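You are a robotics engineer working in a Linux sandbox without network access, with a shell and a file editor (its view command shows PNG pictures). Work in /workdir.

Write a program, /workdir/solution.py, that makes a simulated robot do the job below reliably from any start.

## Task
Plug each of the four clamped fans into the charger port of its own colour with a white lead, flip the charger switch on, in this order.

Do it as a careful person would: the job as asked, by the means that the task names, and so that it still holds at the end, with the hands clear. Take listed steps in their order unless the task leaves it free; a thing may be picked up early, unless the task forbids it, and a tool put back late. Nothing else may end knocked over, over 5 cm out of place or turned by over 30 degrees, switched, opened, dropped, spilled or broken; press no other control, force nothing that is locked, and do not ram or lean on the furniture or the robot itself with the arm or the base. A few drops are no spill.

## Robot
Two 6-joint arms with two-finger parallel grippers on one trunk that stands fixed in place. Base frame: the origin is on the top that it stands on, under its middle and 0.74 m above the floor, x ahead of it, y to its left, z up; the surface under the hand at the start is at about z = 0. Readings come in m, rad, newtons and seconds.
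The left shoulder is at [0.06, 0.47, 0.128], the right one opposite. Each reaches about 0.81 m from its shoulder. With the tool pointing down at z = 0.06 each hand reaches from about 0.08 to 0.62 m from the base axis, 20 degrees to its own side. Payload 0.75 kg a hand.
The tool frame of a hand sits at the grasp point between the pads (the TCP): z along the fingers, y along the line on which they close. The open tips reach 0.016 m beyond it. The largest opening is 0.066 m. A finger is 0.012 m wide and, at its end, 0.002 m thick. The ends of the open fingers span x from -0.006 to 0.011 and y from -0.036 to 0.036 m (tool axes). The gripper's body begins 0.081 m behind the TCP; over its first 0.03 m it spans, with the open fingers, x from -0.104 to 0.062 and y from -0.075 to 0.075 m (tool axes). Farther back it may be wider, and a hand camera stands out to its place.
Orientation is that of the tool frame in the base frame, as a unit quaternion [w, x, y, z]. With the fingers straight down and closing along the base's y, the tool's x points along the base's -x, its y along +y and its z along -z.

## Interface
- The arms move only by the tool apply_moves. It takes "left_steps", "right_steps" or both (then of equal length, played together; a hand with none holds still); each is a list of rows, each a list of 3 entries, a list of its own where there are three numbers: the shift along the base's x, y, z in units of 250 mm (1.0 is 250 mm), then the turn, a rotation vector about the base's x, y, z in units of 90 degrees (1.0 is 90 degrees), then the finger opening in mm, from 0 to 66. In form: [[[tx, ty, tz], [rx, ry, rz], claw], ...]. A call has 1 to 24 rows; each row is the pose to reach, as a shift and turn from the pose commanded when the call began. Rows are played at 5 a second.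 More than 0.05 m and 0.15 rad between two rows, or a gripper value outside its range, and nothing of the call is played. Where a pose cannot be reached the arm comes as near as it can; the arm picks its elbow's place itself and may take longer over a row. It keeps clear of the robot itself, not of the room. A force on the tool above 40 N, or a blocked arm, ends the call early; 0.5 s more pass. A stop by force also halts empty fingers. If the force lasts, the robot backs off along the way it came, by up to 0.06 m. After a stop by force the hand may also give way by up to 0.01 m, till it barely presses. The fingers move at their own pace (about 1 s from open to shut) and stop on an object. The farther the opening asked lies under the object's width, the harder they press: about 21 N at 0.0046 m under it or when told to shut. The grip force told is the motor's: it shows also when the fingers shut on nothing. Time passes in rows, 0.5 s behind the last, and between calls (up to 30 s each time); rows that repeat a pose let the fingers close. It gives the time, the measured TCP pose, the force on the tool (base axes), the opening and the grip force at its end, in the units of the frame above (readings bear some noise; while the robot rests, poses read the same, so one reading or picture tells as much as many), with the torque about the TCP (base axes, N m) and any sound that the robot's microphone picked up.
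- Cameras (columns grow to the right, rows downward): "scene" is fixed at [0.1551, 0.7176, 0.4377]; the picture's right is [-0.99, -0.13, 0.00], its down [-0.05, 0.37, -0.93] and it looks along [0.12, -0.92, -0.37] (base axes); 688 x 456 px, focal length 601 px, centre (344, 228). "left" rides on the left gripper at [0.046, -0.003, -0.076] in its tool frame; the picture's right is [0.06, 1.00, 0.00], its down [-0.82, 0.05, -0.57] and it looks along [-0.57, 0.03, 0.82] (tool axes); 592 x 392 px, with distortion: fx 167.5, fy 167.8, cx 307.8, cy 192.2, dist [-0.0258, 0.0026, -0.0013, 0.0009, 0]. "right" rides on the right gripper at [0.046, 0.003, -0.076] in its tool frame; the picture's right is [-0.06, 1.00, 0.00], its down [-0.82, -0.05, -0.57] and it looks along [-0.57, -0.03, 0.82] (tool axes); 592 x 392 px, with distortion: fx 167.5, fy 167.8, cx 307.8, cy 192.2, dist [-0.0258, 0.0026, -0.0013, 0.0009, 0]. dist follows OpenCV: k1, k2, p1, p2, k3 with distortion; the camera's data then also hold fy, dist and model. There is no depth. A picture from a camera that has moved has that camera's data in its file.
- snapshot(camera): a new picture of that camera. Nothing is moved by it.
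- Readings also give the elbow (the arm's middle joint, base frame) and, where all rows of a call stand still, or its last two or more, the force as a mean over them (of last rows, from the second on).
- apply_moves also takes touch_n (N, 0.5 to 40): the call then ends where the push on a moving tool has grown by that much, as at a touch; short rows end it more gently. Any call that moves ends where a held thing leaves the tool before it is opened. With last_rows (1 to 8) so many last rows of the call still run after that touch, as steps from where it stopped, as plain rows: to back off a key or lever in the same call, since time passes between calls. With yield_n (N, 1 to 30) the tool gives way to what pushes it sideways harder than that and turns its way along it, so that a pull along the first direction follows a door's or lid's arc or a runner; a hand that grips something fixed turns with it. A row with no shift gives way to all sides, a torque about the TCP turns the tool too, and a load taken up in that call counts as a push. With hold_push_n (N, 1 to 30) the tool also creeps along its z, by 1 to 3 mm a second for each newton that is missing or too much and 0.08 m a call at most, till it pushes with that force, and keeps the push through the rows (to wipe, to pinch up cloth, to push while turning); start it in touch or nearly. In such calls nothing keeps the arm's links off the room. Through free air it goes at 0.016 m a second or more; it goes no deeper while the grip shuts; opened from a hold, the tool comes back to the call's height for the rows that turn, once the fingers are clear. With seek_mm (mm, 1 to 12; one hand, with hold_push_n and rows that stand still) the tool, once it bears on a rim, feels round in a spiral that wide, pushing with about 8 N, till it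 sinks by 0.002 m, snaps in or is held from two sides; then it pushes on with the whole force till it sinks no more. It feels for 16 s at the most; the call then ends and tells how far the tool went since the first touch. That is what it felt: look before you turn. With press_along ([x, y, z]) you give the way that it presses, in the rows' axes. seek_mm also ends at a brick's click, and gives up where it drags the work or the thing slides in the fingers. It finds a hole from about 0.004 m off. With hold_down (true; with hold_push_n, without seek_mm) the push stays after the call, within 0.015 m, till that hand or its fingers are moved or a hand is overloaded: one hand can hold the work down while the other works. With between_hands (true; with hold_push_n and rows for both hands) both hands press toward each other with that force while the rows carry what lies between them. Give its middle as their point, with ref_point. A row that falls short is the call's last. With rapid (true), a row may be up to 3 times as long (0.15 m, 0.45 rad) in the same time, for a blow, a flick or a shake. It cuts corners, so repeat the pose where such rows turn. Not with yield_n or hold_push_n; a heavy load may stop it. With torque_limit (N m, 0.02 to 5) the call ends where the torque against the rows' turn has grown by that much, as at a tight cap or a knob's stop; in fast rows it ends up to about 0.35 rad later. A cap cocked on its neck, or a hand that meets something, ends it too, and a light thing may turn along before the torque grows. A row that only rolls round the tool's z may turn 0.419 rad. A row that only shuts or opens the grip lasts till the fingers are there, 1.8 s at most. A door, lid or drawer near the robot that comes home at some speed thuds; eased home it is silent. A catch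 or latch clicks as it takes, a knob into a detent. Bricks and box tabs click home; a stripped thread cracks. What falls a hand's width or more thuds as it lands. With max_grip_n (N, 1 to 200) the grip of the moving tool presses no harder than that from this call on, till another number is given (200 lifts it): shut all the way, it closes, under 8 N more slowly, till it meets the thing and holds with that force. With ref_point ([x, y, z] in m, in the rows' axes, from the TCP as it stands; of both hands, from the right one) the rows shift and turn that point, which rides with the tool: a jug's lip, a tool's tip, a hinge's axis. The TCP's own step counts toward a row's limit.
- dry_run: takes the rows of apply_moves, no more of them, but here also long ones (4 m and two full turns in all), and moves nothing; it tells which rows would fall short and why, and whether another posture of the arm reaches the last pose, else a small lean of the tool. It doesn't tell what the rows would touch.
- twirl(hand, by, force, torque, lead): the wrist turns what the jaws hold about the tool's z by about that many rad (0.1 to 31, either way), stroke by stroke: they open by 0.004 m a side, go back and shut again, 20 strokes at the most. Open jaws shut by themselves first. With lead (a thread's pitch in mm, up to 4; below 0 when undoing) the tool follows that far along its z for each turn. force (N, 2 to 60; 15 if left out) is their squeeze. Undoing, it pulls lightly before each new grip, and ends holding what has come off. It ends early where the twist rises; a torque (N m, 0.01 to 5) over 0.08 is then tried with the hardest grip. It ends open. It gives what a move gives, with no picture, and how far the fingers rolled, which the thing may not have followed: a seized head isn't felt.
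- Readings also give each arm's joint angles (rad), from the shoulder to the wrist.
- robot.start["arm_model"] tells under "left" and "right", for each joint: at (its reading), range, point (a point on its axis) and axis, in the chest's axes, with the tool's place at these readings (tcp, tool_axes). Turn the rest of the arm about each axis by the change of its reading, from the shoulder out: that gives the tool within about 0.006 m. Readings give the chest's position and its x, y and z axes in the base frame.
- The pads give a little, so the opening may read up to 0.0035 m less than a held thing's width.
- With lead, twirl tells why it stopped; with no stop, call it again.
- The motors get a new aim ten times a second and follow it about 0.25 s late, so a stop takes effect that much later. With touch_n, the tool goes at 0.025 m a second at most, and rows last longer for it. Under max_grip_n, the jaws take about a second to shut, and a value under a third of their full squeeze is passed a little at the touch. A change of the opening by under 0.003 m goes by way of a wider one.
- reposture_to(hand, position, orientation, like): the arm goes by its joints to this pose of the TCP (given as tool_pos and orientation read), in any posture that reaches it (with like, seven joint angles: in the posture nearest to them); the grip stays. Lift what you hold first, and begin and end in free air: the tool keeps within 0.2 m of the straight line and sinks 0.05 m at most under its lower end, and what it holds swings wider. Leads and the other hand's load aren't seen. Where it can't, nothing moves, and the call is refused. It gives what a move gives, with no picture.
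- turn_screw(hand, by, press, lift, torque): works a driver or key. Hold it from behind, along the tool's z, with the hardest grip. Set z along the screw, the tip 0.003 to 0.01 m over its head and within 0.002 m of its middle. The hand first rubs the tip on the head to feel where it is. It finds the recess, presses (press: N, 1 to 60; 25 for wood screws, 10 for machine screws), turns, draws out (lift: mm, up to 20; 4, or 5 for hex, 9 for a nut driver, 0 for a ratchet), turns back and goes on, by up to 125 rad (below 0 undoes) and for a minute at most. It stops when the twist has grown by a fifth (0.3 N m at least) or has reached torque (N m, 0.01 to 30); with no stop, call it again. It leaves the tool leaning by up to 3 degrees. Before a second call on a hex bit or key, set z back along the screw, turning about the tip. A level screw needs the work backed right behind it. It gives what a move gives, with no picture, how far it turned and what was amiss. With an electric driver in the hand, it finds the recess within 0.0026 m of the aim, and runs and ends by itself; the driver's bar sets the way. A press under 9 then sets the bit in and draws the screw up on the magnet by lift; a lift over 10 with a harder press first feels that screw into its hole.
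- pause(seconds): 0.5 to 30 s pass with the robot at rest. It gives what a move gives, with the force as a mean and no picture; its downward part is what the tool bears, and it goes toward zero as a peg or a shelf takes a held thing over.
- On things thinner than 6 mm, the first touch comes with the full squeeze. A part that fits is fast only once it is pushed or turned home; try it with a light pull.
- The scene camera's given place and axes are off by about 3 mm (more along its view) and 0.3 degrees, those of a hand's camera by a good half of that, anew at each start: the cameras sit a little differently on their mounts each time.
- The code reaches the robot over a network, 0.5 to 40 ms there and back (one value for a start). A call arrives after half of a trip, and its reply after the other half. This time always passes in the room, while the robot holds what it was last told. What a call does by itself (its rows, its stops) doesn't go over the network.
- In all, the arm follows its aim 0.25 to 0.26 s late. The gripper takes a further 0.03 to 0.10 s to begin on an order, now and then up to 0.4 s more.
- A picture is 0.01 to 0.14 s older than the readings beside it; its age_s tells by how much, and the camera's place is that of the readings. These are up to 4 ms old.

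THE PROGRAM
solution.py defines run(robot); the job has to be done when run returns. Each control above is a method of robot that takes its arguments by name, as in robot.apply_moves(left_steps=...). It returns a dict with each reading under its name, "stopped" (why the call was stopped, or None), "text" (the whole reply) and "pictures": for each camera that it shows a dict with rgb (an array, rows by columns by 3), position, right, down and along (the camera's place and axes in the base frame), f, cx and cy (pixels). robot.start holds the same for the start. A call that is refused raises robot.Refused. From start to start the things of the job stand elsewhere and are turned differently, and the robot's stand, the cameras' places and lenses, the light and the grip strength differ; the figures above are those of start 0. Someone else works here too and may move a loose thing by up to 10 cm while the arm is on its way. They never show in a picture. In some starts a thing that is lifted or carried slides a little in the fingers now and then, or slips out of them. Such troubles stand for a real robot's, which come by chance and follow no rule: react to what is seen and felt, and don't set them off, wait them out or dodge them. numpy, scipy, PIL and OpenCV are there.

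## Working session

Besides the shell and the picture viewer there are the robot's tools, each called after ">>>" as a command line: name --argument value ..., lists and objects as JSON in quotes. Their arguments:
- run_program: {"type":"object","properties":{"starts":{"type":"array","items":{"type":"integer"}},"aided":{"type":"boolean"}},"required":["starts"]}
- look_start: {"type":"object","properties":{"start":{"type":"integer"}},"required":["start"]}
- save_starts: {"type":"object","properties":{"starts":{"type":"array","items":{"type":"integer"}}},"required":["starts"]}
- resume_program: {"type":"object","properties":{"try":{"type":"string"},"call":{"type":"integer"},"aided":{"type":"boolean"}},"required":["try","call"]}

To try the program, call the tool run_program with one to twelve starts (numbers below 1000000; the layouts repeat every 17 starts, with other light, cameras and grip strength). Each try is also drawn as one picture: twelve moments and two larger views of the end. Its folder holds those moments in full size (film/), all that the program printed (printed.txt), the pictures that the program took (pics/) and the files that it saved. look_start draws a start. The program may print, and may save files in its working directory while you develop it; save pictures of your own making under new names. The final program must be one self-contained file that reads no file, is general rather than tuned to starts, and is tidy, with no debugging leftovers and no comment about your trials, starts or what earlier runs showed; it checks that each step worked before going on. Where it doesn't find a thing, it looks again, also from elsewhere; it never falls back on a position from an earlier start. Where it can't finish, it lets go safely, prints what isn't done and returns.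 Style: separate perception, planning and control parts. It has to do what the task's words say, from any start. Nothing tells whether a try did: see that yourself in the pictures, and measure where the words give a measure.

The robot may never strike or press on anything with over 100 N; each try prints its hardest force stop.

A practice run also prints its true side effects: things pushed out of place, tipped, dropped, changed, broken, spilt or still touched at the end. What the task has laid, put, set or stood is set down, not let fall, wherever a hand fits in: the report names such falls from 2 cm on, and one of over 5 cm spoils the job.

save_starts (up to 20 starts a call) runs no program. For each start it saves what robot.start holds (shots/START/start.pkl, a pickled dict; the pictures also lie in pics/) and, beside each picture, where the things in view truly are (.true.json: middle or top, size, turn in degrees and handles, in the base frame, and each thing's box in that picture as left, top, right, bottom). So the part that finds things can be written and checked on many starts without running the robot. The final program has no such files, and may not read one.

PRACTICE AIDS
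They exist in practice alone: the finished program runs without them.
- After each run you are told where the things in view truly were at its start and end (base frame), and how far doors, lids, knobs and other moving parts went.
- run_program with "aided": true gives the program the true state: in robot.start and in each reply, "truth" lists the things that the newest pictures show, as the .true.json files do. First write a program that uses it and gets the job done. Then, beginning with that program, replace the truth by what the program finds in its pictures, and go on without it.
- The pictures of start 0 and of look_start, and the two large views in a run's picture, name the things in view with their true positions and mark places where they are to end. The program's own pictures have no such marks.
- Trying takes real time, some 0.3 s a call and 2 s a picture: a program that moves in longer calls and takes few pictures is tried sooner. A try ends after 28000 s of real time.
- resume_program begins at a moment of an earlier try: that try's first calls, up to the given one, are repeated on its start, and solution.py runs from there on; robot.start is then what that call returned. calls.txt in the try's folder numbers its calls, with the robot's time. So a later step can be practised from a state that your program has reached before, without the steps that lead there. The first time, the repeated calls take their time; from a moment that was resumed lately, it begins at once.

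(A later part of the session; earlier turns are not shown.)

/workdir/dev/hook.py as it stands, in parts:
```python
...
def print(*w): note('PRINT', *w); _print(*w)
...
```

>>> run_program --starts '[200,201,202,203,204,205,206,207,208]'

```text
start 200: the program ran to its end; ended at 659 s after 431 calls; force stops 1, the hardest at 40 N; side effects: none; picture: runs/021_start200/film.png
truly, at the start (base frame, m): charging lead middle [0.219, 0.068, 0.002]; wide plug middle [0.323, 0.035, 0.005], turned -83.0 degrees; narrow plug middle [0.311, 0.125, 0.005], turned -83.0 degrees; charging lead middle [0.308, -0.096, 0.002]; wide plug middle [0.398, -0.156, 0.005], turned -99.0 degrees; narrow plug middle [0.412, -0.067, 0.005], turned -99.0 degrees; charging lead middle [0.29, -0.221, 0.002]; wide plug middle [0.398, -0.208, 0.005], turned -108.0 degrees; narrow plug middle [0.37, -0.293, 0.005], turned -108.0 degrees; charging lead middle [0.264, -0.476, 0.002]; wide plug middle [0.348, -0.407, 0.005], turned -75.0 degrees; narrow plug middle [0.37, -0.494, 0.005], turned -75.0 degrees; charger switch middle [0.503, -0.243, 0.064], turned to -0.0 degrees (shut 0.0, open 24.0); cross screwdriver middle [0.493, 0.426, 0.101], turned -90.0 degrees; electric cross screwdriver middle [0.492, 0.343, 0.159], turned -90.0 degrees; way bar (green end pushed in: it drives in; red: o middle [0.487, 0.343, 0.108], slid to 0.005 (shut -0.005, open 0.005)
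truly, at the end (base frame, m): charging lead middle [0.355, -0.041, 0.028]; wide plug middle [0.436, -0.158, 0.033], turned -90.0 degrees; narrow plug middle [0.435, 0.075, 0.049], turned -89.0 degrees; charging lead middle [0.347, -0.11, 0.021]; wide plug middle [0.436, -0.201, 0.033], turned -90.0 degrees; narrow plug middle [0.435, -0.02, 0.049], turned -88.0 degrees; charging lead middle [0.356, -0.23, 0.021]; wide plug middle [0.436, -0.117, 0.033], turned -90.0 degrees; narrow plug middle [0.435, -0.34, 0.049], turned -90.0 degrees; charging lead middle [0.349, -0.339, 0.022]; wide plug middle [0.436, -0.243, 0.033], turned -90.0 degrees; narrow plug middle [0.435, -0.435, 0.049], turned -90.0 degrees; charger switch middle [0.504, -0.243, 0.064], turned to 24.0 degrees (shut 0.0, open 24.0); orange cell middle [0.263, 0.38, 0.014], turned -90.0 degrees; orange cell middle [0.263, 0.335, 0.014], turned -90.0 degrees; control board middle [0.263, 0.245, 0.032], turned -90.0 degrees
truly, parts that move: charger switch turns from 0 (shut) to 24 (open) degrees: -0 at the start, -0 to 24 on the way, 24 at the end; way bar (green end pushed in: it drives in; red: o slides from -5 (shut) to 5 (open) mm: 5 at the start, 5 to 5 on the way, 5 at the end
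All four fans are connected and the charger is on.

start 201: the program ran to its end; ended at 564 s after 378 calls; force stops 0; side effects: none; picture: runs/021_start201/film.png
truly, at the start (base frame, m): charging lead middle [0.25, 0.185, 0.002]; wide plug middle [0.339, 0.123, 0.005], turned -100.0 degrees; narrow plug middle [0.354, 0.212, 0.005], turned -100.0 degrees; charging lead middle [0.249, 0.03, 0.002]; wide plug middle [0.348, -0.016, 0.005], turned -90.0 degrees; narrow plug middle [0.347, 0.074, 0.005], turned -91.0 degrees; charging lead middle [0.263, -0.132, 0.002]; wide plug middle [0.35, -0.066, 0.005], turned -77.0 degrees; narrow plug middle [0.368, -0.154, 0.005], turned -77.0 degrees; charging lead middle [0.247, -0.394, 0.002]; wide plug middle [0.314, -0.309, 0.005], turned -63.0 degrees; narrow plug middle [0.354, -0.389, 0.005], turned -63.0 degrees; charger switch middle [0.503, -0.143, 0.064], turned to -0.0 degrees (shut 0.0, open 24.0); blue key middle [0.353, 0.35, 0.006], turned -90.0 degrees; control board middle [0.263, 0.345, 0.032], turned -90.0 degrees; corner cap middle [0.41, 0.385, 0.006], turned -90.0 degrees
truly, at the end (base frame, m): charging lead middle [0.356, 0.058, 0.026]; wide plug middle [0.436, -0.059, 0.033], turned -90.0 degrees; narrow plug middle [0.435, 0.175, 0.049], turned -90.0 degrees; charging lead middle [0.347, -0.009, 0.02]; wide plug middle [0.436, -0.101, 0.033], turned -90.0 degrees; narrow plug middle [0.435, 0.08, 0.049], turned -90.0 degrees; charging lead middle [0.355, -0.129, 0.02]; wide plug middle [0.436, -0.017, 0.033], turned -89.0 degrees; narrow plug middle [0.435, -0.239, 0.049], turned -91.0 degrees; charging lead middle [0.348, -0.24, 0.023]; wide plug middle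 [0.436, -0.143, 0.033], turned -90.0 degrees; narrow plug middle [0.435, -0.335, 0.049], turned -90.0 degrees; charger switch middle [0.504, -0.143, 0.064], turned to 23.9 degrees (shut 0.0, open 24.0); control board middle [0.263, 0.345, 0.032], turned -90.0 degrees; blue key middle [0.353, 0.35, 0.006], turned -90.0 degrees; orange key middle [0.353, 0.4, 0.006], turned -90.0 degrees
truly, parts that move: charger switch turns from 0 (shut) to 24 (open) degrees: -0 at the start, -0 to 24 on the way, 23.9 at the end; way bar (green end pushed in: it drives in; red: o slides from -5 (shut) to 5 (open) mm: 5 at the start, 5 to 5 on the way, 5 at the end; electric cross screwdriver shaft turns from 0 (shut) to 360 (open) degrees: 0 at the start, 0 to 0 on the way, 0 at the end
All four fans are connected and the charger is on.

start 202: the program ran to its end; ended at 666 s after 445 calls; force stops 0; side effects: none; picture: runs/021_start202/film.png
truly, at the start (base frame, m): charging lead middle [0.242, 0.02, 0.002]; wide plug middle [0.348, -0.004, 0.005], turned -78.0 degrees; narrow plug middle [0.328, 0.084, 0.005], turned -78.0 degrees; charging lead middle [0.211, -0.083, 0.003]; wide plug middle [0.296, -0.149, 0.005], turned -104.0 degrees; narrow plug middle [0.316, -0.062, 0.005], turned -103.0 degrees; charging lead middle [0.289, -0.131, 0.002]; wide plug middle [0.395, -0.111, 0.005], turned -103.0 degrees; narrow plug middle [0.373, -0.198, 0.005], turned -103.0 degrees; charging lead middle [0.307, -0.319, 0.002]; wide plug middle [0.392, -0.251, 0.005], turned -76.0 degrees; narrow plug middle [0.413, -0.339, 0.005], turned -76.0 degrees; charger switch middle [0.503, -0.143, 0.064], turned to -0.0 degrees (shut 0.0, open 24.0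); blue key middle [0.353, 0.35, 0.006], turned -90.0 degrees; control board middle [0.263, 0.345, 0.032], turned -90.0 degrees; corner cap middle [0.41, 0.385, 0.006], turned -90.0 degrees
truly, at the end (base frame, m): charging lead middle [0.358, 0.059, 0.022]; wide plug middle [0.436, -0.058, 0.034], turned -90.0 degrees; narrow plug middle [0.435, 0.175, 0.049], turned -89.0 degrees; charging lead middle [0.347, -0.009, 0.022]; wide plug middle [0.436, -0.1, 0.033], turned -90.0 degrees; narrow plug middle [0.434, 0.08, 0.049], turned -89.0 degrees; charging lead middle [0.354, -0.129, 0.026]; wide plug middle [0.436, -0.017, 0.033], turned -89.0 degrees; narrow plug middle [0.435, -0.24, 0.049], turned -90.0 degrees; charging lead middle [0.349, -0.24, 0.022]; wide plug middle [0.436, -0.143, 0.033], turned -90.0 degrees; narrow plug middle [0.435, -0.335, 0.049], turned -90.0 degrees; charger switch middle [0.504, -0.143, 0.064], turned to 24.0 degrees (shut 0.0, open 24.0); blue key middle [0.353, 0.35, 0.006], turned -90.0 degrees; electric cross screwdriver middle [0.492, 0.443, 0.159], turned -90.0 degrees; orange key middle [0.353, 0.4, 0.006], turned -90.0 degrees
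truly, parts that move: charger switch turns from 0 (shut) to 24 (open) degrees: -0 at the start, -0 to 24 on the way, 24 at the end; electric cross screwdriver shaft turns from 0 (shut) to 360 (open) degrees: 0 at the start, 0 to 0 on the way, 0 at the end; way bar (green end pushed in: it drives in; red: o slides from -5 (shut) to 5 (open) mm: 5 at the start, 5 to 5 on the way, 5 at the end
All four fans are connected and the charger is on.

start 203: the program ran to its end; ended at 579 s after 386 calls; force stops 0; side effects: none; picture: runs/021_start203/film.png
truly, at the start (base frame, m): charging lead middle [0.293, 0.167, 0.002]; wide plug middle [0.401, 0.152, 0.005], turned -73.0 degrees; narrow plug middle [0.374, 0.238, 0.005], turned -73.0 degrees; charging lead middle [0.227, 0.008, 0.002]; wide plug middle [0.292, -0.08, 0.005], turned -119.0 degrees; narrow plug middle [0.334, 0.0, 0.005], turned -119.0 degrees; charging lead middle [0.266, -0.214, 0.002]; wide plug middle [0.336, -0.131, 0.005], turned -64.0 degrees; narrow plug middle [0.374, -0.213, 0.005], turned -64.0 degrees; charging lead middle [0.265, -0.38, 0.002]; wide plug middle [0.332, -0.295, 0.005], turned -63.0 degrees; narrow plug middle [0.372, -0.375, 0.005], turned -63.0 degrees; charger switch middle [0.503, -0.143, 0.064], turned to -0.0 degrees (shut 0.0, open 24.0); control board middle [0.263, 0.345, 0.032], turned -90.0 degrees; blue key middle [0.353, 0.35, 0.006], turned -90.0 degrees; corner cap middle [0.41, 0.385, 0.006], turned -90.0 degrees
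truly, at the end (base frame, m): charging lead middle [0.356, 0.059, 0.029]; wide plug middle [0.436, -0.058, 0.033], turned -90.0 degrees; narrow plug middle [0.435, 0.175, 0.049], turned -89.0 degrees; charging lead middle [0.347, -0.009, 0.02]; wide plug middle [0.436, -0.1, 0.033], turned -90.0 degrees; narrow plug middle [0.435, 0.08, 0.049], turned -89.0 degrees; charging lead middle [0.355, -0.129, 0.022]; wide plug middle [0.436, -0.017, 0.033], turned -90.0 degrees; narrow plug middle [0.435, -0.239, 0.049], turned -90.0 degrees; charging lead middle [0.348, -0.24, 0.023]; wide plug middle [0.436, -0.143, 0.033], turned -90.0 degrees; narrow plug middle [0.435, -0.335, 0.049], turned -90.0 degrees; charger switch middle [0.504, -0.143, 0.064], turned to 24.0 degrees (shut 0.0, open 24.0); control board middle [0.263, 0.345, 0.032], turned -90.0 degrees; orange cell middle [0.263, 0.435, 0.014], turned -90.0 degrees; orange cell middle [0.263, 0.48, 0.014], turned -90.0 degrees
truly, parts that move: charger switch turns from 0 (shut) to 24 (open) degrees: -0 at the start, -0 to 24 on the way, 24 at the end
All four fans are connected and the charger is on.

start 204: the program ran to its end; ended at 513 s after 347 calls; force stops 0; side effects: none; picture: runs/021_start204/film.png
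truly, at the start (base frame, m): charging lead middle [0.244, 0.113, 0.002]; wide plug middle [0.351, 0.098, 0.005], turned -74.0 degrees; narrow plug middle [0.325, 0.184, 0.005], turned -74.0 degrees; charging lead middle [0.21, -0.088, 0.002]; wide plug middle [0.303, -0.143, 0.005], turned -96.0 degrees; narrow plug middle [0.312, -0.053, 0.005], turned -96.0 degrees; charging lead middle [0.313, -0.236, 0.002]; wide plug middle [0.384, -0.154, 0.005], turned -65.0 degrees; narrow plug middle [0.421, -0.236, 0.005], turned -65.0 degrees; charging lead middle [0.242, -0.387, 0.002]; wide plug middle [0.317, -0.307, 0.005], turned -67.0 degrees; narrow plug middle [0.35, -0.391, 0.005], turned -67.0 degrees; charger switch middle [0.503, -0.143, 0.064], turned to -0.0 degrees (shut 0.0, open 24.0); control board middle [0.263, 0.345, 0.032], turned -90.0 degrees; blue key middle [0.353, 0.35, 0.006], turned -90.0 degrees
truly, at the end (base frame, m): charging lead middle [0.358, 0.059, 0.022]; wide plug middle [0.436, -0.058, 0.033], turned -91.0 degrees; narrow plug middle [0.435, 0.175, 0.049], turned -90.0 degrees; charging lead middle [0.347, -0.009, 0.021]; wide plug middle [0.436, -0.101, 0.033], turned -90.0 degrees; narrow plug middle [0.435, 0.079, 0.049], turned -89.0 degrees; charging lead middle [0.355, -0.129, 0.023]; wide plug middle [0.436, -0.017, 0.033], turned -90.0 degrees; narrow plug middle [0.435, -0.24, 0.049], turned -90.0 degrees; charging lead middle [0.348, -0.239, 0.023]; wide plug middle [0.436, -0.143, 0.033], turned -90.0 degrees; narrow plug middle [0.435, -0.335, 0.049], turned -90.0 degrees; charger switch middle [0.504, -0.143, 0.064], turned to 24.0 degrees (shut 0.0, open 24.0); control board middle [0.263, 0.345, 0.032], turned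 -90.0 degrees; blue key middle [0.353, 0.35, 0.006], turned -90.0 degrees; electric cross screwdriver middle [0.492, 0.443, 0.159], turned -90.0 degrees
truly, parts that move: charger switch turns from 0 (shut) to 24 (open) degrees: -0 at the start, -0 to 24 on the way, 24 at the end; way bar (green end pushed in: it drives in; red: o slides from -5 (shut) to 5 (open) mm: 5 at the start, 5 to 5 on the way, 5 at the end; electric cross screwdriver shaft turns from 0 (shut) to 360 (open) degrees: 0 at the start, 0 to 0 on the way, 0 at the end
All four fans are connected and the charger is on.

start 205: the program ran to its end; ended at 646 s after 426 calls; force stops 0; side effects: none; picture: runs/021_start205/film.png
truly, at the start (base frame, m): charging lead middle [0.249, 0.049, 0.003]; wide plug middle [0.311, -0.04, 0.006], turned -121.0 degrees; narrow plug middle [0.357, 0.038, 0.005], turned -121.0 degrees; charging lead middle [0.268, -0.061, 0.002]; wide plug middle [0.361, -0.118, 0.005], turned -99.0 degrees; narrow plug middle [0.371, -0.029, 0.005], turned -97.0 degrees; charging lead middle [0.292, -0.167, 0.002]; wide plug middle [0.4, -0.178, 0.005], turned -120.0 degrees; narrow plug middle [0.353, -0.255, 0.005], turned -121.0 degrees; charging lead middle [0.239, -0.368, 0.002]; wide plug middle [0.325, -0.301, 0.005], turned -77.0 degrees; narrow plug middle [0.344, -0.389, 0.005], turned -77.0 degrees; charger switch middle [0.503, -0.193, 0.064], turned to -0.0 degrees (shut 0.0, open 24.0); control board middle [0.263, 0.295, 0.032], turned -90.0 degrees; blue key middle [0.353, 0.3, 0.006], turned -90.0 degrees; corner cap middle [0.41, 0.335, 0.006], turned -90.0 degrees
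truly, at the end (base frame, m): charging lead middle [0.357, 0.009, 0.026]; wide plug middle [0.436, -0.109, 0.033], turned -90.0 degrees; narrow plug middle [0.435, 0.125, 0.049], turned -90.0 degrees; charging lead middle [0.347, -0.059, 0.021]; wide plug middle [0.436, -0.151, 0.033], turned -90.0 degrees; narrow plug middle [0.435, 0.03, 0.049], turned -90.0 degrees; charging lead middle [0.355, -0.18, 0.021]; wide plug middle [0.436, -0.067, 0.033], turned -89.0 degrees; narrow plug middle [0.435, -0.29, 0.049], turned -90.0 degrees; charging lead middle [0.349, -0.29, 0.023]; wide plug middle [0.436, -0.193, 0.033], turned -90.0 degrees; narrow plug middle [0.435, -0.385, 0.049], turned -90.0 degrees; charger switch middle [0.504, -0.193, 0.064], turned to 24.0 degrees (shut 0.0, open 24.0); control board middle [0.263, 0.295, 0.032], turned -90.0 degrees; electric cross screwdriver middle [0.492, 0.393, 0.159], turned -90.0 degrees; orange key middle [0.353, 0.35, 0.006], turned -90.0 degrees
truly, parts that move: charger switch turns from 0 (shut) to 24 (open) degrees: -0 at the start, -0 to 24 on the way, 24 at the end; way bar (green end pushed in: it drives in; red: o slides from -5 (shut) to 5 (open) mm: 5 at the start, 5 to 5 on the way, 5 at the end
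All four fans are connected and the charger is on.

start 206: the program ran to its end; ended at 790 s after 485 calls; force stops 0; side effects: none; picture: runs/021_start206/film.png
truly, at the start (base frame, m): charging lead middle [0.33, 0.256, 0.002]; wide plug middle [0.397, 0.172, 0.005], turned -117.0 degrees; narrow plug middle [0.438, 0.253, 0.005], turned -117.0 degrees; charging lead middle [0.238, -0.066, 0.002]; wide plug middle [0.308, -0.148, 0.005], turned -116.0 degrees; narrow plug middle [0.346, -0.067, 0.005], turned -117.0 degrees; charging lead middle [0.296, -0.109, 0.003]; wide plug middle [0.404, -0.121, 0.005], turned -121.0 degrees; narrow plug middle [0.356, -0.197, 0.005], turned -120.0 degrees; charging lead middle [0.329, -0.398, 0.002]; wide plug middle [0.388, -0.307, 0.005], turned -57.0 degrees; narrow plug middle [0.436, -0.383, 0.005], turned -57.0 degrees; charger switch middle [0.503, -0.143, 0.064], turned to -0.0 degrees (shut 0.0, open 24.0); blue key middle [0.353, 0.35, 0.006], turned -90.0 degrees; control board middle [0.263, 0.345, 0.032], turned -90.0 degrees; corner cap middle [0.41, 0.385, 0.006], turned -90.0 degrees
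truly, at the end (base frame, m): charging lead middle [0.355, 0.059, 0.028]; wide plug middle [0.436, -0.059, 0.033], turned -90.0 degrees; narrow plug middle [0.434, 0.175, 0.049], turned -89.0 degrees; charging lead middle [0.347, -0.009, 0.02]; wide plug middle [0.436, -0.101, 0.033], turned -90.0 degrees; narrow plug middle [0.435, 0.079, 0.049], turned -89.0 degrees; charging lead middle [0.354, -0.13, 0.022]; wide plug middle [0.436, -0.017, 0.033], turned -88.0 degrees; narrow plug middle [0.435, -0.24, 0.049], turned -90.0 degrees; charging lead middle [0.348, -0.239, 0.023]; wide plug middle [0.436, -0.143, 0.033], turned -90.0 degrees; narrow plug middle [0.435, -0.335, 0.049], turned -90.0 degrees; charger switch middle [0.504, -0.143, 0.064], turned to 24.0 degrees (shut 0.0, open 24.0); control board middle [0.263, 0.345, 0.032], turned -90.0 degrees; orange cell middle [0.263, 0.435, 0.014], turned -90.0 degrees; orange cell middle [0.263, 0.48, 0.014], turned -90.0 degrees
truly, parts that move: charger switch turns from 0 (shut) to 24 (open) degrees: -0 at the start, -0 to 24 on the way, 24 at the end; way bar (green end pushed in: it drives in; red: o slides from -5 (shut) to 5 (open) mm: 5 at the start, 5 to 5 on the way, 5 at the end
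All four fans are connected and the charger is on.

start 207: the program ran to its end; ended at 793 s after 500 calls; force stops 0; side effects: none; picture: runs/021_start207/film.png
truly, at the start (base frame, m): charging lead middle [0.194, 0.086, 0.003]; wide plug middle [0.301, 0.058, 0.005], turned -80.0 degrees; narrow plug middle [0.28, 0.154, 0.005], turned -77.0 degrees; charging lead middle [0.318, 0.029, 0.002]; wide plug middle [0.399, -0.043, 0.005], turned -107.0 degrees; narrow plug middle [0.424, 0.044, 0.005], turned -107.0 degrees; charging lead middle [0.29, -0.246, 0.002]; wide plug middle [0.353, -0.157, 0.005], turned -59.0 degrees; narrow plug middle [0.397, -0.235, 0.005], turned -59.0 degrees; charging lead middle [0.192, -0.2, 0.003]; wide plug middle [0.293, -0.159, 0.005], turned -92.0 degrees; narrow plug middle [0.286, -0.25, 0.005], turned -92.0 degrees; charger switch middle [0.503, -0.143, 0.064], turned to -0.0 degrees (shut 0.0, open 24.0); control board middle [0.263, 0.345, 0.032], turned -90.0 degrees; blue key middle [0.353, 0.35, 0.006], turned -90.0 degrees
truly, at the end (base frame, m): charging lead middle [0.356, 0.058, 0.029]; wide plug middle [0.436, -0.059, 0.034], turned -90.0 degrees; narrow plug middle [0.435, 0.175, 0.049], turned -90.0 degrees; charging lead middle [0.347, -0.006, 0.02]; wide plug middle [0.436, -0.1, 0.033], turned -91.0 degrees; narrow plug middle [0.435, 0.08, 0.049], turned -90.0 degrees; charging lead middle [0.355, -0.13, 0.022]; wide plug middle [0.436, -0.017, 0.033], turned -89.0 degrees; narrow plug middle [0.435, -0.24, 0.049], turned -90.0 degrees; charging lead middle [0.348, -0.239, 0.023]; wide plug middle [0.436, -0.143, 0.033], turned -90.0 degrees; narrow plug middle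 [0.435, -0.335, 0.049], turned -90.0 degrees; charger switch middle [0.504, -0.143, 0.064], turned to 24.0 degrees (shut 0.0, open 24.0); control board middle [0.263, 0.345, 0.032], turned -90.0 degrees; orange cell middle [0.263, 0.435, 0.014], turned -90.0 degrees; orange cell middle [0.263, 0.48, 0.014], turned -90.0 degrees
truly, parts that move: charger switch turns from 0 (shut) to 24 (open) degrees: -0 at the start, -0 to 24 on the way, 24 at the end; way bar (green end pushed in: it drives in; red: o slides from -5 (shut) to 5 (open) mm: 5 at the start, 5 to 5 on the way, 5 at the end
All four fans are connected and the charger is on.

start 208: the program ran to its end; ended at 748 s after 464 calls; force stops 0; side effects: none; picture: runs/021_start208/film.png
truly, at the start (base frame, m): charging lead middle [0.22, 0.088, 0.002]; wide plug middle [0.323, 0.058, 0.005], turned -83.0 degrees; narrow plug middle [0.312, 0.148, 0.005], turned -84.0 degrees; charging lead middle [0.277, 0.077, 0.003]; wide plug middle [0.346, -0.007, 0.005], turned -113.0 degrees; narrow plug middle [0.385, 0.076, 0.005], turned -119.0 degrees; charging lead middle [0.285, -0.083, 0.002]; wide plug middle [0.392, -0.061, 0.005], turned -103.0 degrees; narrow plug middle [0.37, -0.149, 0.005], turned -103.0 degrees; charging lead middle [0.259, -0.309, 0.002]; wide plug middle [0.324, -0.222, 0.005], turned -61.0 degrees; narrow plug middle [0.366, -0.302, 0.005], turned -61.0 degrees; charger switch middle [0.503, -0.093, 0.064], turned to -0.0 degrees (shut 0.0, open 24.0); control board middle [0.263, 0.395, 0.032], turned -90.0 degrees; blue key middle [0.353, 0.4, 0.006], turned -90.0 degrees; corner cap middle [0.41, 0.435, 0.006], turned -90.0 degrees
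truly, at the end (base frame, m): charging lead middle [0.357, 0.11, 0.024]; wide plug middle [0.436, -0.008, 0.033], turned -91.0 degrees; narrow plug middle [0.435, 0.225, 0.049], turned -90.0 degrees; charging lead middle [0.348, 0.04, 0.022]; wide plug middle [0.436, -0.05, 0.033], turned -90.0 degrees; narrow plug middle [0.435, 0.13, 0.049], turned -90.0 degrees; charging lead middle [0.355, -0.079, 0.02]; wide plug middle [0.436, 0.033, 0.033], turned -89.0 degrees; narrow plug middle [0.435, -0.189, 0.049], turned -91.0 degrees; charging lead middle [0.348, -0.189, 0.023]; wide plug middle [0.436, -0.092, 0.033], turned -90.0 degrees; narrow plug middle [0.435, -0.284, 0.049], turned -90.0 degrees; charger switch middle [0.504, -0.093, 0.064], turned to 24.0 degrees (shut 0.0, open 24.0); control board middle [0.263, 0.395, 0.032], turned -90.0 degrees; orange cell middle [0.263, 0.485, 0.014], turned -90.0 degrees; blue key middle [0.353, 0.4, 0.006], turned -90.0 degrees
truly, parts that move: charger switch turns from 0 (shut) to 24 (open) degrees: -0 at the start, -0 to 24 on the way, 24 at the end; way bar (green end pushed in: it drives in; red: o slides from -5 (shut) to 5 (open) mm: 5 at the start, 5 to 5 on the way, 5 at the end
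All four fans are connected and the charger is on.
```

```bash
cd /workdir/runs/021_start200; ls; head -c 600 calls.txt; echo; grep -n -i -E "stop|force" calls.txt | head; cat printed.txt; ls pics | wc -l
```

```text
calls.txt
film
film.png
pics
printed.txt
solution.py
1 2.2 s apply_moves
2 5.0 s apply_moves
3 5.0 s snapshot
4 8.3 s apply_moves
5 8.3 s snapshot
6 11.3 s apply_moves
7 11.3 s snapshot
8 14.7 s apply_moves
9 17.1 s apply_moves
10 17.1 s snapshot
11 19.7 s apply_moves
12 19.7 s snapshot
13 22.0 s apply_moves
14 22.0 s snapshot
15 26.4 s apply_moves
16 26.5 s snapshot
17 28.6 s apply_moves
18 28.6 s snapshot
19 31.5 s apply_moves
20 33.3 s apply_moves
21 33.3 s snapshot
22 35.5 s apply_moves
23 35.5 s snapshot
24 38.1 s apply_moves
25 38.1 s snapshot
26 40.6 s apply_moves
27 40.6 s snapshot
28 57.1 s apply_moves
29 57.1 s snapshot
30 59.4 s apply
All four fans are connected and the charger is on.
236
```

View /workdir/runs/021_start200/film.png

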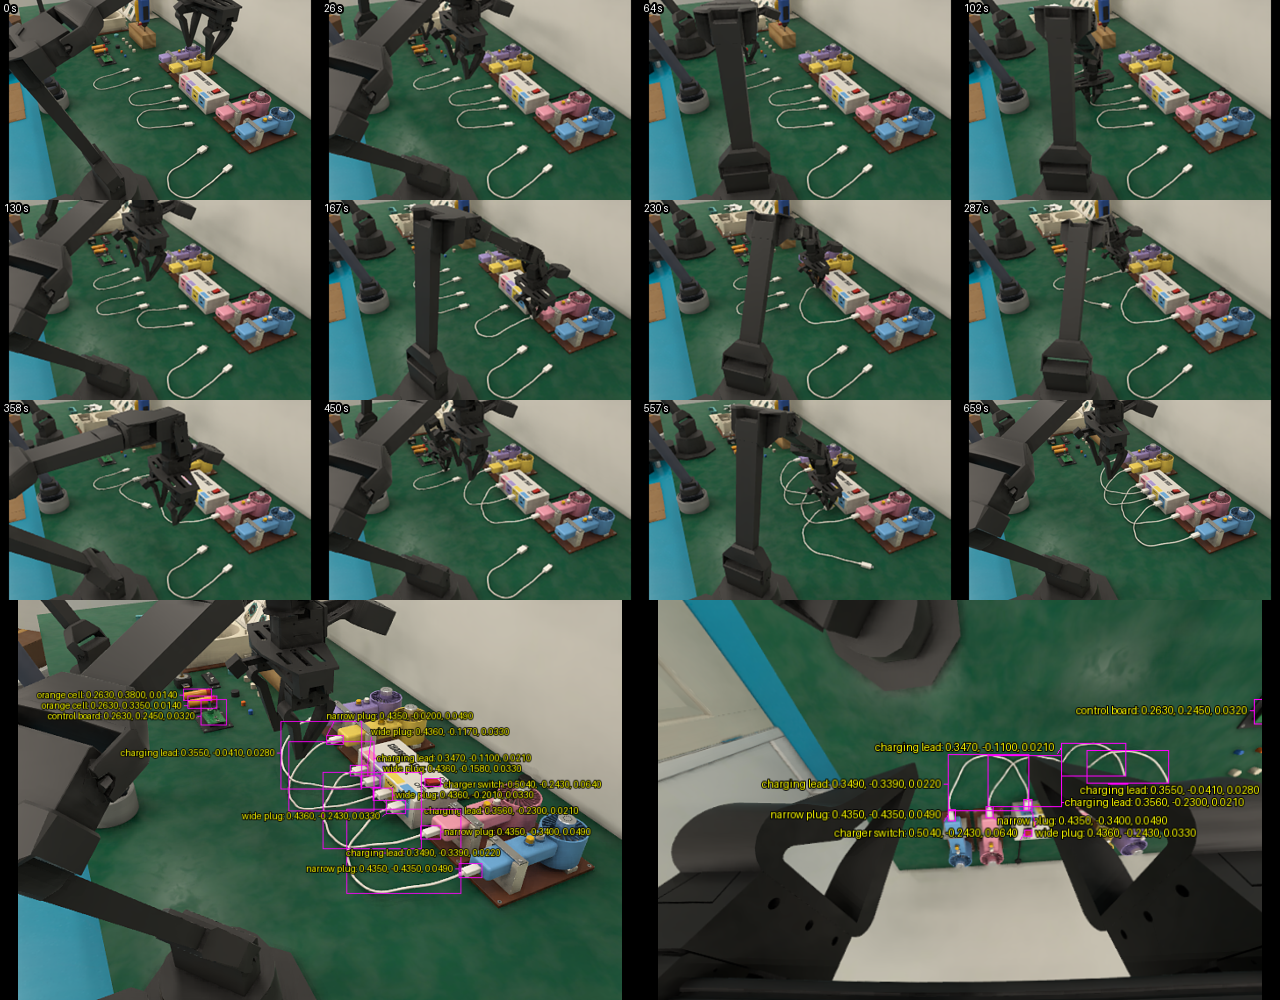

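>>> run_program --starts '[209,210,211,212,213,214,215,216]'

```text
start 209: the program ran to its end; ended at 886 s after 535 calls; force stops 0; side effects: none; picture: runs/022_start209/film.png
truly, at the start (base frame, m): charging lead middle [0.32, 0.131, 0.006]; wide plug middle [0.424, 0.092, 0.005], turned -82.0 degrees; narrow plug middle [0.411, 0.181, 0.005], turned -82.0 degrees; charging lead middle [0.264, 0.053, 0.002]; wide plug middle [0.36, 0.001, 0.005], turned -94.0 degrees; narrow plug middle [0.365, 0.091, 0.005], turned -94.0 degrees; charging lead middle [0.279, -0.113, 0.002]; wide plug middle [0.388, -0.108, 0.005], turned -112.0 degrees; narrow plug middle [0.353, -0.191, 0.005], turned -112.0 degrees; charging lead middle [0.313, -0.399, 0.002]; wide plug middle [0.365, -0.304, 0.005], turned -53.0 degrees; narrow plug middle [0.419, -0.376, 0.005], turned -53.0 degrees; charger switch middle [0.503, -0.143, 0.064], turned to -0.0 degrees (shut 0.0, open 24.0); blue key middle [0.353, 0.35, 0.006], turned -90.0 degrees; control board middle [0.263, 0.345, 0.032], turned -90.0 degrees; corner cap middle [0.41, 0.385, 0.006], turned -90.0 degrees
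truly, at the end (base frame, m): charging lead middle [0.356, 0.061, 0.03]; wide plug middle [0.436, -0.059, 0.033], turned -90.0 degrees; narrow plug middle [0.435, 0.175, 0.049], turned -90.0 degrees; charging lead middle [0.347, -0.008, 0.021]; wide plug middle [0.436, -0.101, 0.033], turned -90.0 degrees; narrow plug middle [0.435, 0.08, 0.049], turned -90.0 degrees; charging lead middle [0.355, -0.129, 0.02]; wide plug middle [0.436, -0.017, 0.033], turned -90.0 degrees; narrow plug middle [0.435, -0.24, 0.049], turned -90.0 degrees; charging lead middle [0.349, -0.24, 0.023]; wide plug middle [0.436, -0.143, 0.033], turned -90.0 degrees; narrow plug middle [0.435, -0.335, 0.049], turned -90.0 degrees; charger switch middle [0.504, -0.143, 0.064], turned to 24.0 degrees (shut 0.0, open 24.0); control board middle [0.263, 0.345, 0.032], turned -90.0 degrees; orange cell middle [0.263, 0.435, 0.014], turned -90.0 degrees; orange cell middle [0.263, 0.48, 0.014], turned -90.0 degrees
truly, parts that move: charger switch turns from 0 (shut) to 24 (open) degrees: -0 at the start, -0 to 24 on the way, 24 at the end; way bar (green end pushed in: it drives in; red: o slides from -5 (shut) to 5 (open) mm: 5 at the start, 5 to 5 on the way, 5 at the end
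All four fans are connected and the charger is on.

start 210: the program ran to its end; ended at 685 s after 435 calls; force stops 0; side effects: none; picture: runs/022_start210/film.png
truly, at the start (base frame, m): charging lead middle [0.242, 0.215, 0.002]; wide plug middle [0.315, 0.134, 0.005], turned -114.0 degrees; narrow plug middle [0.35, 0.217, 0.005], turned -114.0 degrees; charging lead middle [0.287, -0.115, 0.002]; wide plug middle [0.389, -0.152, 0.005], turned -86.0 degrees; narrow plug middle [0.381, -0.063, 0.005], turned -86.0 degrees; charging lead middle [0.297, -0.158, 0.003]; wide plug middle [0.392, -0.104, 0.005], turned -85.0 degrees; narrow plug middle [0.399, -0.194, 0.005], turned -85.0 degrees; charging lead middle [0.329, -0.406, 0.002]; wide plug middle [0.381, -0.311, 0.005], turned -53.0 degrees; narrow plug middle [0.434, -0.383, 0.005], turned -53.0 degrees; charger switch middle [0.503, -0.143, 0.064], turned to -0.0 degrees (shut 0.0, open 24.0); control board middle [0.263, 0.345, 0.032], turned -90.0 degrees; blue key middle [0.353, 0.35, 0.006], turned -90.0 degrees; corner cap middle [0.41, 0.385, 0.006], turned -90.0 degrees
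truly, at the end (base frame, m): charging lead middle [0.356, 0.059, 0.028]; wide plug middle [0.436, -0.058, 0.033], turned -91.0 degrees; narrow plug middle [0.435, 0.175, 0.05], turned -90.0 degrees; charging lead middle [0.347, -0.009, 0.021]; wide plug middle [0.436, -0.101, 0.033], turned -90.0 degrees; narrow plug middle [0.435, 0.08, 0.049], turned -90.0 degrees; charging lead middle [0.355, -0.129, 0.02]; wide plug middle [0.436, -0.017, 0.033], turned -90.0 degrees; narrow plug middle [0.434, -0.239, 0.049], turned -91.0 degrees; charging lead middle [0.348, -0.239, 0.022]; wide plug middle [0.436, -0.143, 0.033], turned -89.0 degrees; narrow plug middle [0.435, -0.335, 0.049], turned -90.0 degrees; charger switch middle [0.504, -0.143, 0.064], turned to 24.0 degrees (shut 0.0, open 24.0); control board middle [0.263, 0.345, 0.032], turned -90.0 degrees; blue key middle [0.353, 0.35, 0.006], turned -90.0 degrees; orange key middle [0.353, 0.4, 0.006], turned -90.0 degrees
truly, parts that move: charger switch turns from 0 (shut) to 24 (open) degrees: -0 at the start, -0 to 24 on the way, 24 at the end; electric cross screwdriver shaft turns from 0 (shut) to 360 (open) degrees: 0 at the start, 0 to 0 on the way, 0 at the end; way bar (green end pushed in: it drives in; red: o slides from -5 (shut) to 5 (open) mm: 5 at the start, 5 to 5 on the way, 5 at the end
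All four fans are connected and the charger is on.

start 211: the program ran to its end; ended at 681 s after 445 calls; force stops 0; side effects: none; picture: runs/022_start211/film.png
truly, at the start (base frame, m): charging lead middle [0.232, 0.195, 0.002]; wide plug middle [0.34, 0.206, 0.005], turned -60.0 degrees; narrow plug middle [0.294, 0.283, 0.005], turned -60.0 degrees; charging lead middle [0.255, 0.053, 0.002]; wide plug middle [0.363, 0.039, 0.005], turned -73.0 degrees; narrow plug middle [0.336, 0.125, 0.005], turned -73.0 degrees; charging lead middle [0.227, -0.109, 0.002]; wide plug middle [0.325, -0.062, 0.005], turned -89.0 degrees; narrow plug middle [0.326, -0.152, 0.005], turned -89.0 degrees; charging lead middle [0.236, -0.291, 0.002]; wide plug middle [0.302, -0.204, 0.005], turned -61.0 degrees; narrow plug middle [0.344, -0.283, 0.005], turned -61.0 degrees; charger switch middle [0.453, -0.093, 0.064], turned to -0.0 degrees (shut 0.0, open 24.0); blue key middle [0.303, 0.4, 0.006], turned -90.0 degrees; control board middle [0.213, 0.395, 0.032], turned -90.0 degrees; corner cap middle [0.36, 0.435, 0.006], turned -90.0 degrees
truly, at the end (base frame, m): charging lead middle [0.306, 0.107, 0.029]; wide plug middle [0.386, -0.009, 0.033], turned -90.0 degrees; narrow plug middle [0.385, 0.224, 0.05], turned -89.0 degrees; charging lead middle [0.297, 0.041, 0.02]; wide plug middle [0.386, -0.051, 0.033], turned -90.0 degrees; narrow plug middle [0.385, 0.129, 0.049], turned -89.0 degrees; charging lead middle [0.304, -0.079, 0.024]; wide plug middle [0.386, 0.033, 0.033], turned -89.0 degrees; narrow plug middle [0.385, -0.19, 0.049], turned -90.0 degrees; charging lead middle [0.299, -0.19, 0.02]; wide plug middle [0.386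, -0.093, 0.033], turned -90.0 degrees; narrow plug middle [0.385, -0.285, 0.049], turned -90.0 degrees; charger switch middle [0.454, -0.093, 0.064], turned to 24.0 degrees (shut 0.0, open 24.0); control board middle [0.213, 0.395, 0.032], turned -90.0 degrees; electric cross screwdriver shaft middle [0.443, 0.493, 0.055], turned to 0.0 degrees (shut 0.0, open 360.0)
truly, parts that move: charger switch turns from 0 (shut) to 24 (open) degrees: -0 at the start, -0 to 24 on the way, 24 at the end; electric cross screwdriver shaft turns from 0 (shut) to 360 (open) degrees: 0 at the start, 0 to 0 on the way, 0 at the end; way bar (green end pushed in: it drives in; red: o slides from -5 (shut) to 5 (open) mm: 5 at the start, 5 to 5 on the way, 5 at the end
All four fans are connected and the charger is on.

start 212: the program ran to its end; ended at 673 s after 432 calls; force stops 0; side effects: none; picture: runs/022_start212/film.png
truly, at the start (base frame, m): charging lead middle [0.189, 0.262, 0.002]; wide plug middle [0.277, 0.197, 0.005], turned -102.0 degrees; narrow plug middle [0.294, 0.285, 0.005], turned -102.0 degrees; charging lead middle [0.231, 0.143, 0.002]; wide plug middle [0.302, 0.061, 0.005], turned -114.0 degrees; narrow plug middle [0.338, 0.143, 0.005], turned -114.0 degrees; charging lead middle [0.269, -0.068, 0.002]; wide plug middle [0.375, -0.088, 0.005], turned -125.0 degrees; narrow plug middle [0.323, -0.161, 0.005], turned -125.0 degrees; charging lead middle [0.21, -0.238, 0.002]; wide plug middle [0.318, -0.246, 0.005], turned -118.0 degrees; narrow plug middle [0.275, -0.324, 0.005], turned -118.0 degrees; charger switch middle [0.453, -0.093, 0.064], turned to -0.0 degrees (shut 0.0, open 24.0); blue key middle [0.303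, 0.4, 0.006], turned -90.0 degrees; control board middle [0.213, 0.395, 0.032], turned -90.0 degrees; corner cap middle [0.36, 0.435, 0.006], turned -90.0 degrees
truly, at the end (base frame, m): charging lead middle [0.306, 0.109, 0.027]; wide plug middle [0.386, -0.009, 0.032], turned -90.0 degrees; narrow plug middle [0.385, 0.225, 0.049], turned -90.0 degrees; charging lead middle [0.297, 0.041, 0.021]; wide plug middle [0.386, -0.051, 0.033], turned -91.0 degrees; narrow plug middle [0.385, 0.13, 0.049], turned -90.0 degrees; charging lead middle [0.306, -0.08, 0.02]; wide plug middle [0.386, 0.033, 0.033], turned -90.0 degrees; narrow plug middle [0.385, -0.19, 0.049], turned -90.0 degrees; charging lead middle [0.298, -0.19, 0.022]; wide plug middle [0.385, -0.093, 0.033], turned -89.0 degrees; narrow plug middle [0.385, -0.285, 0.049], turned -90.0 degrees; charger switch middle [0.454, -0.093, 0.064], turned to 24.0 degrees (shut 0.0, open 24.0); control board middle [0.213, 0.395, 0.032], turned -90.0 degrees; electric cross screwdriver middle [0.442, 0.493, 0.159], turned -90.0 degrees; blue key middle [0.303, 0.4, 0.006], turned -90.0 degrees
truly, parts that move: charger switch turns from 0 (shut) to 24 (open) degrees: -0 at the start, -0 to 24 on the way, 24 at the end; way bar (green end pushed in: it drives in; red: o slides from -5 (shut) to 5 (open) mm: 5 at the start, 5 to 5 on the way, 5 at the end
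All four fans are connected and the charger is on.

start 213: the program ran to its end; ended at 922 s after 568 calls; force stops 0; side effects: none; picture: runs/022_start213/film.png
truly, at the start (base frame, m): charging lead middle [0.224, 0.079, 0.003]; wide plug middle [0.319, 0.026, 0.005], turned -95.0 degrees; narrow plug middle [0.325, 0.115, 0.005], turned -95.0 degrees; charging lead middle [0.293, 0.039, 0.002]; wide plug middle [0.381, -0.025, 0.005], turned -101.0 degrees; narrow plug middle [0.397, 0.064, 0.005], turned -101.0 degrees; charging lead middle [0.267, -0.206, 0.003]; wide plug middle [0.349, -0.139, 0.005], turned -79.0 degrees; narrow plug middle [0.377, -0.227, 0.005], turned -77.0 degrees; charging lead middle [0.253, -0.222, 0.002]; wide plug middle [0.352, -0.179, 0.005], turned -86.0 degrees; narrow plug middle [0.35, -0.269, 0.005], turned -91.0 degrees; charger switch middle [0.503, -0.143, 0.064], turned to -0.0 degrees (shut 0.0, open 24.0); blue key middle [0.353, 0.35, 0.006], turned -90.0 degrees; control board middle [0.263, 0.345, 0.032], turned -90.0 degrees; corner cap middle [0.41, 0.385, 0.006], turned -90.0 degrees
truly, at the end (base frame, m): charging lead middle [0.356, 0.058, 0.027]; wide plug middle [0.436, -0.058, 0.033], turned -90.0 degrees; narrow plug middle [0.435, 0.175, 0.049], turned -90.0 degrees; charging lead middle [0.347, -0.008, 0.02]; wide plug middle [0.436, -0.1, 0.033], turned -90.0 degrees; narrow plug middle [0.435, 0.08, 0.049], turned -89.0 degrees; charging lead middle [0.353, -0.127, 0.027]; wide plug middle [0.436, -0.017, 0.033], turned -89.0 degrees; narrow plug middle [0.435, -0.239, 0.05], turned -91.0 degrees; charging lead middle [0.349, -0.239, 0.021]; wide plug middle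 [0.436, -0.142, 0.033], turned -90.0 degrees; narrow plug middle [0.435, -0.335, 0.049], turned -90.0 degrees; charger switch middle [0.504, -0.143, 0.064], turned to 24.0 degrees (shut 0.0, open 24.0); control board middle [0.263, 0.345, 0.032], turned -90.0 degrees; orange cell middle [0.263, 0.435, 0.014], turned -90.0 degrees; orange cell middle [0.263, 0.48, 0.014], turned -90.0 degrees
truly, parts that move: charger switch turns from 0 (shut) to 24 (open) degrees: -0 at the start, -0 to 24 on the way, 24 at the end; way bar (green end pushed in: it drives in; red: o slides from -5 (shut) to 5 (open) mm: 5 at the start, 5 to 5 on the way, 5 at the end
All four fans are connected and the charger is on.

start 214: the program ran to its end; ended at 738 s after 468 calls; force stops 0; side effects: none; picture: runs/022_start214/film.png
truly, at the start (base frame, m): charging lead middle [0.252, 0.056, 0.003]; wide plug middle [0.35, 0.008, 0.005], turned -92.0 degrees; narrow plug middle [0.351, 0.098, 0.005], turned -92.0 degrees; charging lead middle [0.33, 0.001, 0.002]; wide plug middle [0.427, -0.047, 0.005], turned -91.0 degrees; narrow plug middle [0.429, 0.043, 0.005], turned -92.0 degrees; charging lead middle [0.31, -0.175, 0.002]; wide plug middle [0.411, -0.135, 0.005], turned -93.0 degrees; narrow plug middle [0.405, -0.225, 0.005], turned -93.0 degrees; charging lead middle [0.182, -0.187, 0.003]; wide plug middle [0.29, -0.184, 0.005], turned -113.0 degrees; narrow plug middle [0.254, -0.266, 0.005], turned -113.0 degrees; charger switch middle [0.503, -0.143, 0.064], turned to -0.0 degrees (shut 0.0, open 24.0); control board middle [0.263, 0.345, 0.032], turned -90.0 degrees; blue key middle [0.353, 0.35, 0.006], turned -90.0 degrees;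 corner cap middle [0.41, 0.385, 0.006], turned -90.0 degrees
truly, at the end (base frame, m): charging lead middle [0.357, 0.059, 0.024]; wide plug middle [0.436, -0.058, 0.033], turned -90.0 degrees; narrow plug middle [0.435, 0.175, 0.049], turned -90.0 degrees; charging lead middle [0.347, -0.009, 0.021]; wide plug middle [0.436, -0.1, 0.033], turned -90.0 degrees; narrow plug middle [0.435, 0.08, 0.049], turned -90.0 degrees; charging lead middle [0.356, -0.13, 0.02]; wide plug middle [0.436, -0.017, 0.033], turned -90.0 degrees; narrow plug middle [0.435, -0.24, 0.049], turned -90.0 degrees; charging lead middle [0.349, -0.24, 0.023]; wide plug middle [0.436, -0.143, 0.033], turned -90.0 degrees; narrow plug middle [0.435, -0.335, 0.049], turned -90.0 degrees; charger switch middle [0.504, -0.143, 0.064], turned to 24.0 degrees (shut 0.0, open 24.0); control board middle [0.263, 0.345, 0.032], turned -90.0 degrees; orange cell middle [0.263, 0.435, 0.014], turned -90.0 degrees; orange cell middle [0.263, 0.48, 0.014], turned -90.0 degrees
truly, parts that move: charger switch turns from 0 (shut) to 24 (open) degrees: -0 at the start, -0 to 24 on the way, 24 at the end; way bar (green end pushed in: it drives in; red: o slides from -5 (shut) to 5 (open) mm: 5 at the start, 5 to 5 on the way, 5 at the end
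All four fans are connected and the charger is on.

start 215: the program ran to its end; ended at 639 s after 404 calls; force stops 0; side effects: none; picture: runs/022_start215/film.png
truly, at the start (base frame, m): charging lead middle [0.335, 0.247, 0.002]; wide plug middle [0.415, 0.173, 0.005], turned -108.0 degrees; narrow plug middle [0.442, 0.259, 0.005], turned -108.0 degrees; charging lead middle [0.232, -0.01, 0.002]; wide plug middle [0.335, -0.044, 0.005], turned -84.0 degrees; narrow plug middle [0.325, 0.045, 0.005], turned -84.0 degrees; charging lead middle [0.271, -0.221, 0.002]; wide plug middle [0.343, -0.139, 0.005], turned -66.0 degrees; narrow plug middle [0.378, -0.222, 0.005], turned -66.0 degrees; charging lead middle [0.341, -0.425, 0.002]; wide plug middle [0.409, -0.341, 0.005], turned -63.0 degrees; narrow plug middle [0.448, -0.422, 0.005], turned -63.0 degrees; charger switch middle [0.503, -0.143, 0.064], turned to -0.0 degrees (shut 0.0, open 24.0); control board middle [0.263, 0.345, 0.032], turned -90.0 degrees; blue key middle [0.353, 0.35, 0.006], turned -90.0 degrees; orange key middle [0.353, 0.4, 0.006], turned -90.0 degrees
truly, at the end (base frame, m): charging lead middle [0.356, 0.059, 0.029]; wide plug middle [0.436, -0.058, 0.033], turned -90.0 degrees; narrow plug middle [0.435, 0.175, 0.049], turned -90.0 degrees; charging lead middle [0.347, -0.009, 0.02]; wide plug middle [0.436, -0.1, 0.033], turned -90.0 degrees; narrow plug middle [0.435, 0.08, 0.049], turned -89.0 degrees; charging lead middle [0.355, -0.129, 0.022]; wide plug middle [0.436, -0.017, 0.033], turned -89.0 degrees; narrow plug middle [0.435, -0.24, 0.049], turned -90.0 degrees; charging lead middle [0.348, -0.239, 0.023]; wide plug middle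 [0.436, -0.142, 0.033], turned -90.0 degrees; narrow plug middle [0.435, -0.334, 0.05], turned -90.0 degrees; charger switch middle [0.504, -0.143, 0.064], turned to 24.0 degrees (shut 0.0, open 24.0); control board middle [0.263, 0.345, 0.032], turned -90.0 degrees; blue key middle [0.353, 0.35, 0.006], turned -90.0 degrees; orange key middle [0.353, 0.4, 0.006], turned -90.0 degrees
truly, parts that move: charger switch turns from 0 (shut) to 24 (open) degrees: -0 at the start, -0 to 24 on the way, 24 at the end
All four fans are connected and the charger is on.

start 216: the program ran to its end; ended at 734 s after 463 calls; force stops 0; side effects: none; picture: runs/022_start216/film.png
truly, at the start (base frame, m): charging lead middle [0.183, 0.146, 0.003]; wide plug middle [0.279, 0.094, 0.006], turned -94.0 degrees; narrow plug middle [0.284, 0.184, 0.005], turned -94.0 degrees; charging lead middle [0.286, 0.09, 0.002]; wide plug middle [0.355, 0.006, 0.005], turned -116.0 degrees; narrow plug middle [0.394, 0.087, 0.005], turned -116.0 degrees; charging lead middle [0.282, -0.131, 0.003]; wide plug middle [0.369, -0.066, 0.005], turned -77.0 degrees; narrow plug middle [0.388, -0.154, 0.005], turned -77.0 degrees; charging lead middle [0.188, -0.166, 0.002]; wide plug middle [0.295, -0.149, 0.005], turned -105.0 degrees; narrow plug middle [0.271, -0.235, 0.005], turned -105.0 degrees; charger switch middle [0.503, -0.143, 0.064], turned to -0.0 degrees (shut 0.0, open 24.0); control board middle [0.263, 0.345, 0.032], turned -90.0 degrees; blue key middle [0.353, 0.35, 0.006], turned -90.0 degrees
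truly, at the end (base frame, m): charging lead middle [0.355, 0.059, 0.028]; wide plug middle [0.436, -0.059, 0.033], turned -90.0 degrees; narrow plug middle [0.435, 0.174, 0.049], turned -89.0 degrees; charging lead middle [0.347, -0.008, 0.021]; wide plug middle [0.436, -0.101, 0.033], turned -90.0 degrees; narrow plug middle [0.435, 0.079, 0.049], turned -89.0 degrees; charging lead middle [0.355, -0.129, 0.021]; wide plug middle [0.436, -0.017, 0.033], turned -89.0 degrees; narrow plug middle [0.434, -0.239, 0.049], turned -92.0 degrees; charging lead middle [0.348, -0.239, 0.023]; wide plug middle [0.436, -0.143, 0.033], turned -90.0 degrees; narrow plug middle [0.435, -0.335, 0.049], turned -90.0 degrees; charger switch middle [0.504, -0.143, 0.064], turned to 24.0 degrees (shut 0.0, open 24.0); control board middle [0.263, 0.345, 0.032], turned -90.0 degrees; orange cell middle [0.263, 0.435, 0.014], turned -90.0 degrees; orange cell middle [0.263, 0.48, 0.014], turned -90.0 degrees
truly, parts that move: charger switch turns from 0 (shut) to 24 (open) degrees: -0 at the start, -0 to 24 on the way, 24 at the end; way bar (green end pushed in: it drives in; red: o slides from -5 (shut) to 5 (open) mm: 5 at the start, 5 to 5 on the way, 5 at the end
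All four fans are connected and the charger is on.
```

```bash
cd /workdir/runs/021_start200; python3 - <<'EOF'
L=[l.split() for l in open('calls.txt')]
t0=0; line=''
for l in L:
    n,t,name=int(l[0]),float(l[1]),l[3]
    if name=='snapshot':
        if line.count(' ')>=7: print(line,f'| snap {n}')
        line=''
    else:
        line+=(f'[{n}]' if not line else '')+f' {t-t0:.1f}'
    t0=t
EOF
ls pics | sed -n 1,12p
```

```text
[47] 1.3 1.1 1.1 1.0 2.5 1.3 1.2 0.9 1.1 1.8 1.6 3.6 | snap 59
[88] 1.3 1.2 1.1 1.2 1.5 1.6 1.7 1.7 2.0 0.9 0.9 1.8 | snap 100
[132] 1.3 1.1 1.5 1.6 1.7 2.0 2.1 2.1 1.0 0.9 1.7 | snap 143
[175] 1.4 1.1 1.1 1.2 1.1 1.5 1.6 1.9 2.2 2.5 2.9 3.4 3.9 2.3 1.4 | snap 190
[194] 1.4 1.1 1.5 1.7 2.0 2.3 1.4 | snap 201
[205] 1.3 1.2 1.5 1.8 1.9 2.1 2.4 2.3 0.9 1.8 1.7 | snap 216
[237] 1.7 1.1 1.1 1.1 1.2 1.1 0.9 | snap 244
[251] 1.3 1.1 1.2 1.5 1.8 1.7 1.9 2.0 0.9 1.8 1.7 | snap 262
[291] 1.3 1.1 1.6 1.5 1.7 2.0 2.4 2.3 0.9 1.0 1.7 | snap 302
[329] 1.3 1.1 1.2 1.5 1.7 1.8 1.9 2.4 0.9 0.9 1.8 | snap 340
[362] 1.3 1.1 1.6 1.5 1.8 1.9 1.7 2.0 0.9 0.9 1.8 | snap 373
[396] 1.3 1.1 1.6 1.5 1.8 1.9 2.0 0.9 1.4 1.7 | snap 406
[422] 1.6 1.1 1.3 1.3 1.4 1.5 2.0 1.2 | snap 430
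000_left.json
000_left.png
000_right.json
000_right.png
000_scene.json
000_scene.png
004_right.json
004_right.png
006_right.json
006_right.png
009_right.json
009_right.png
```

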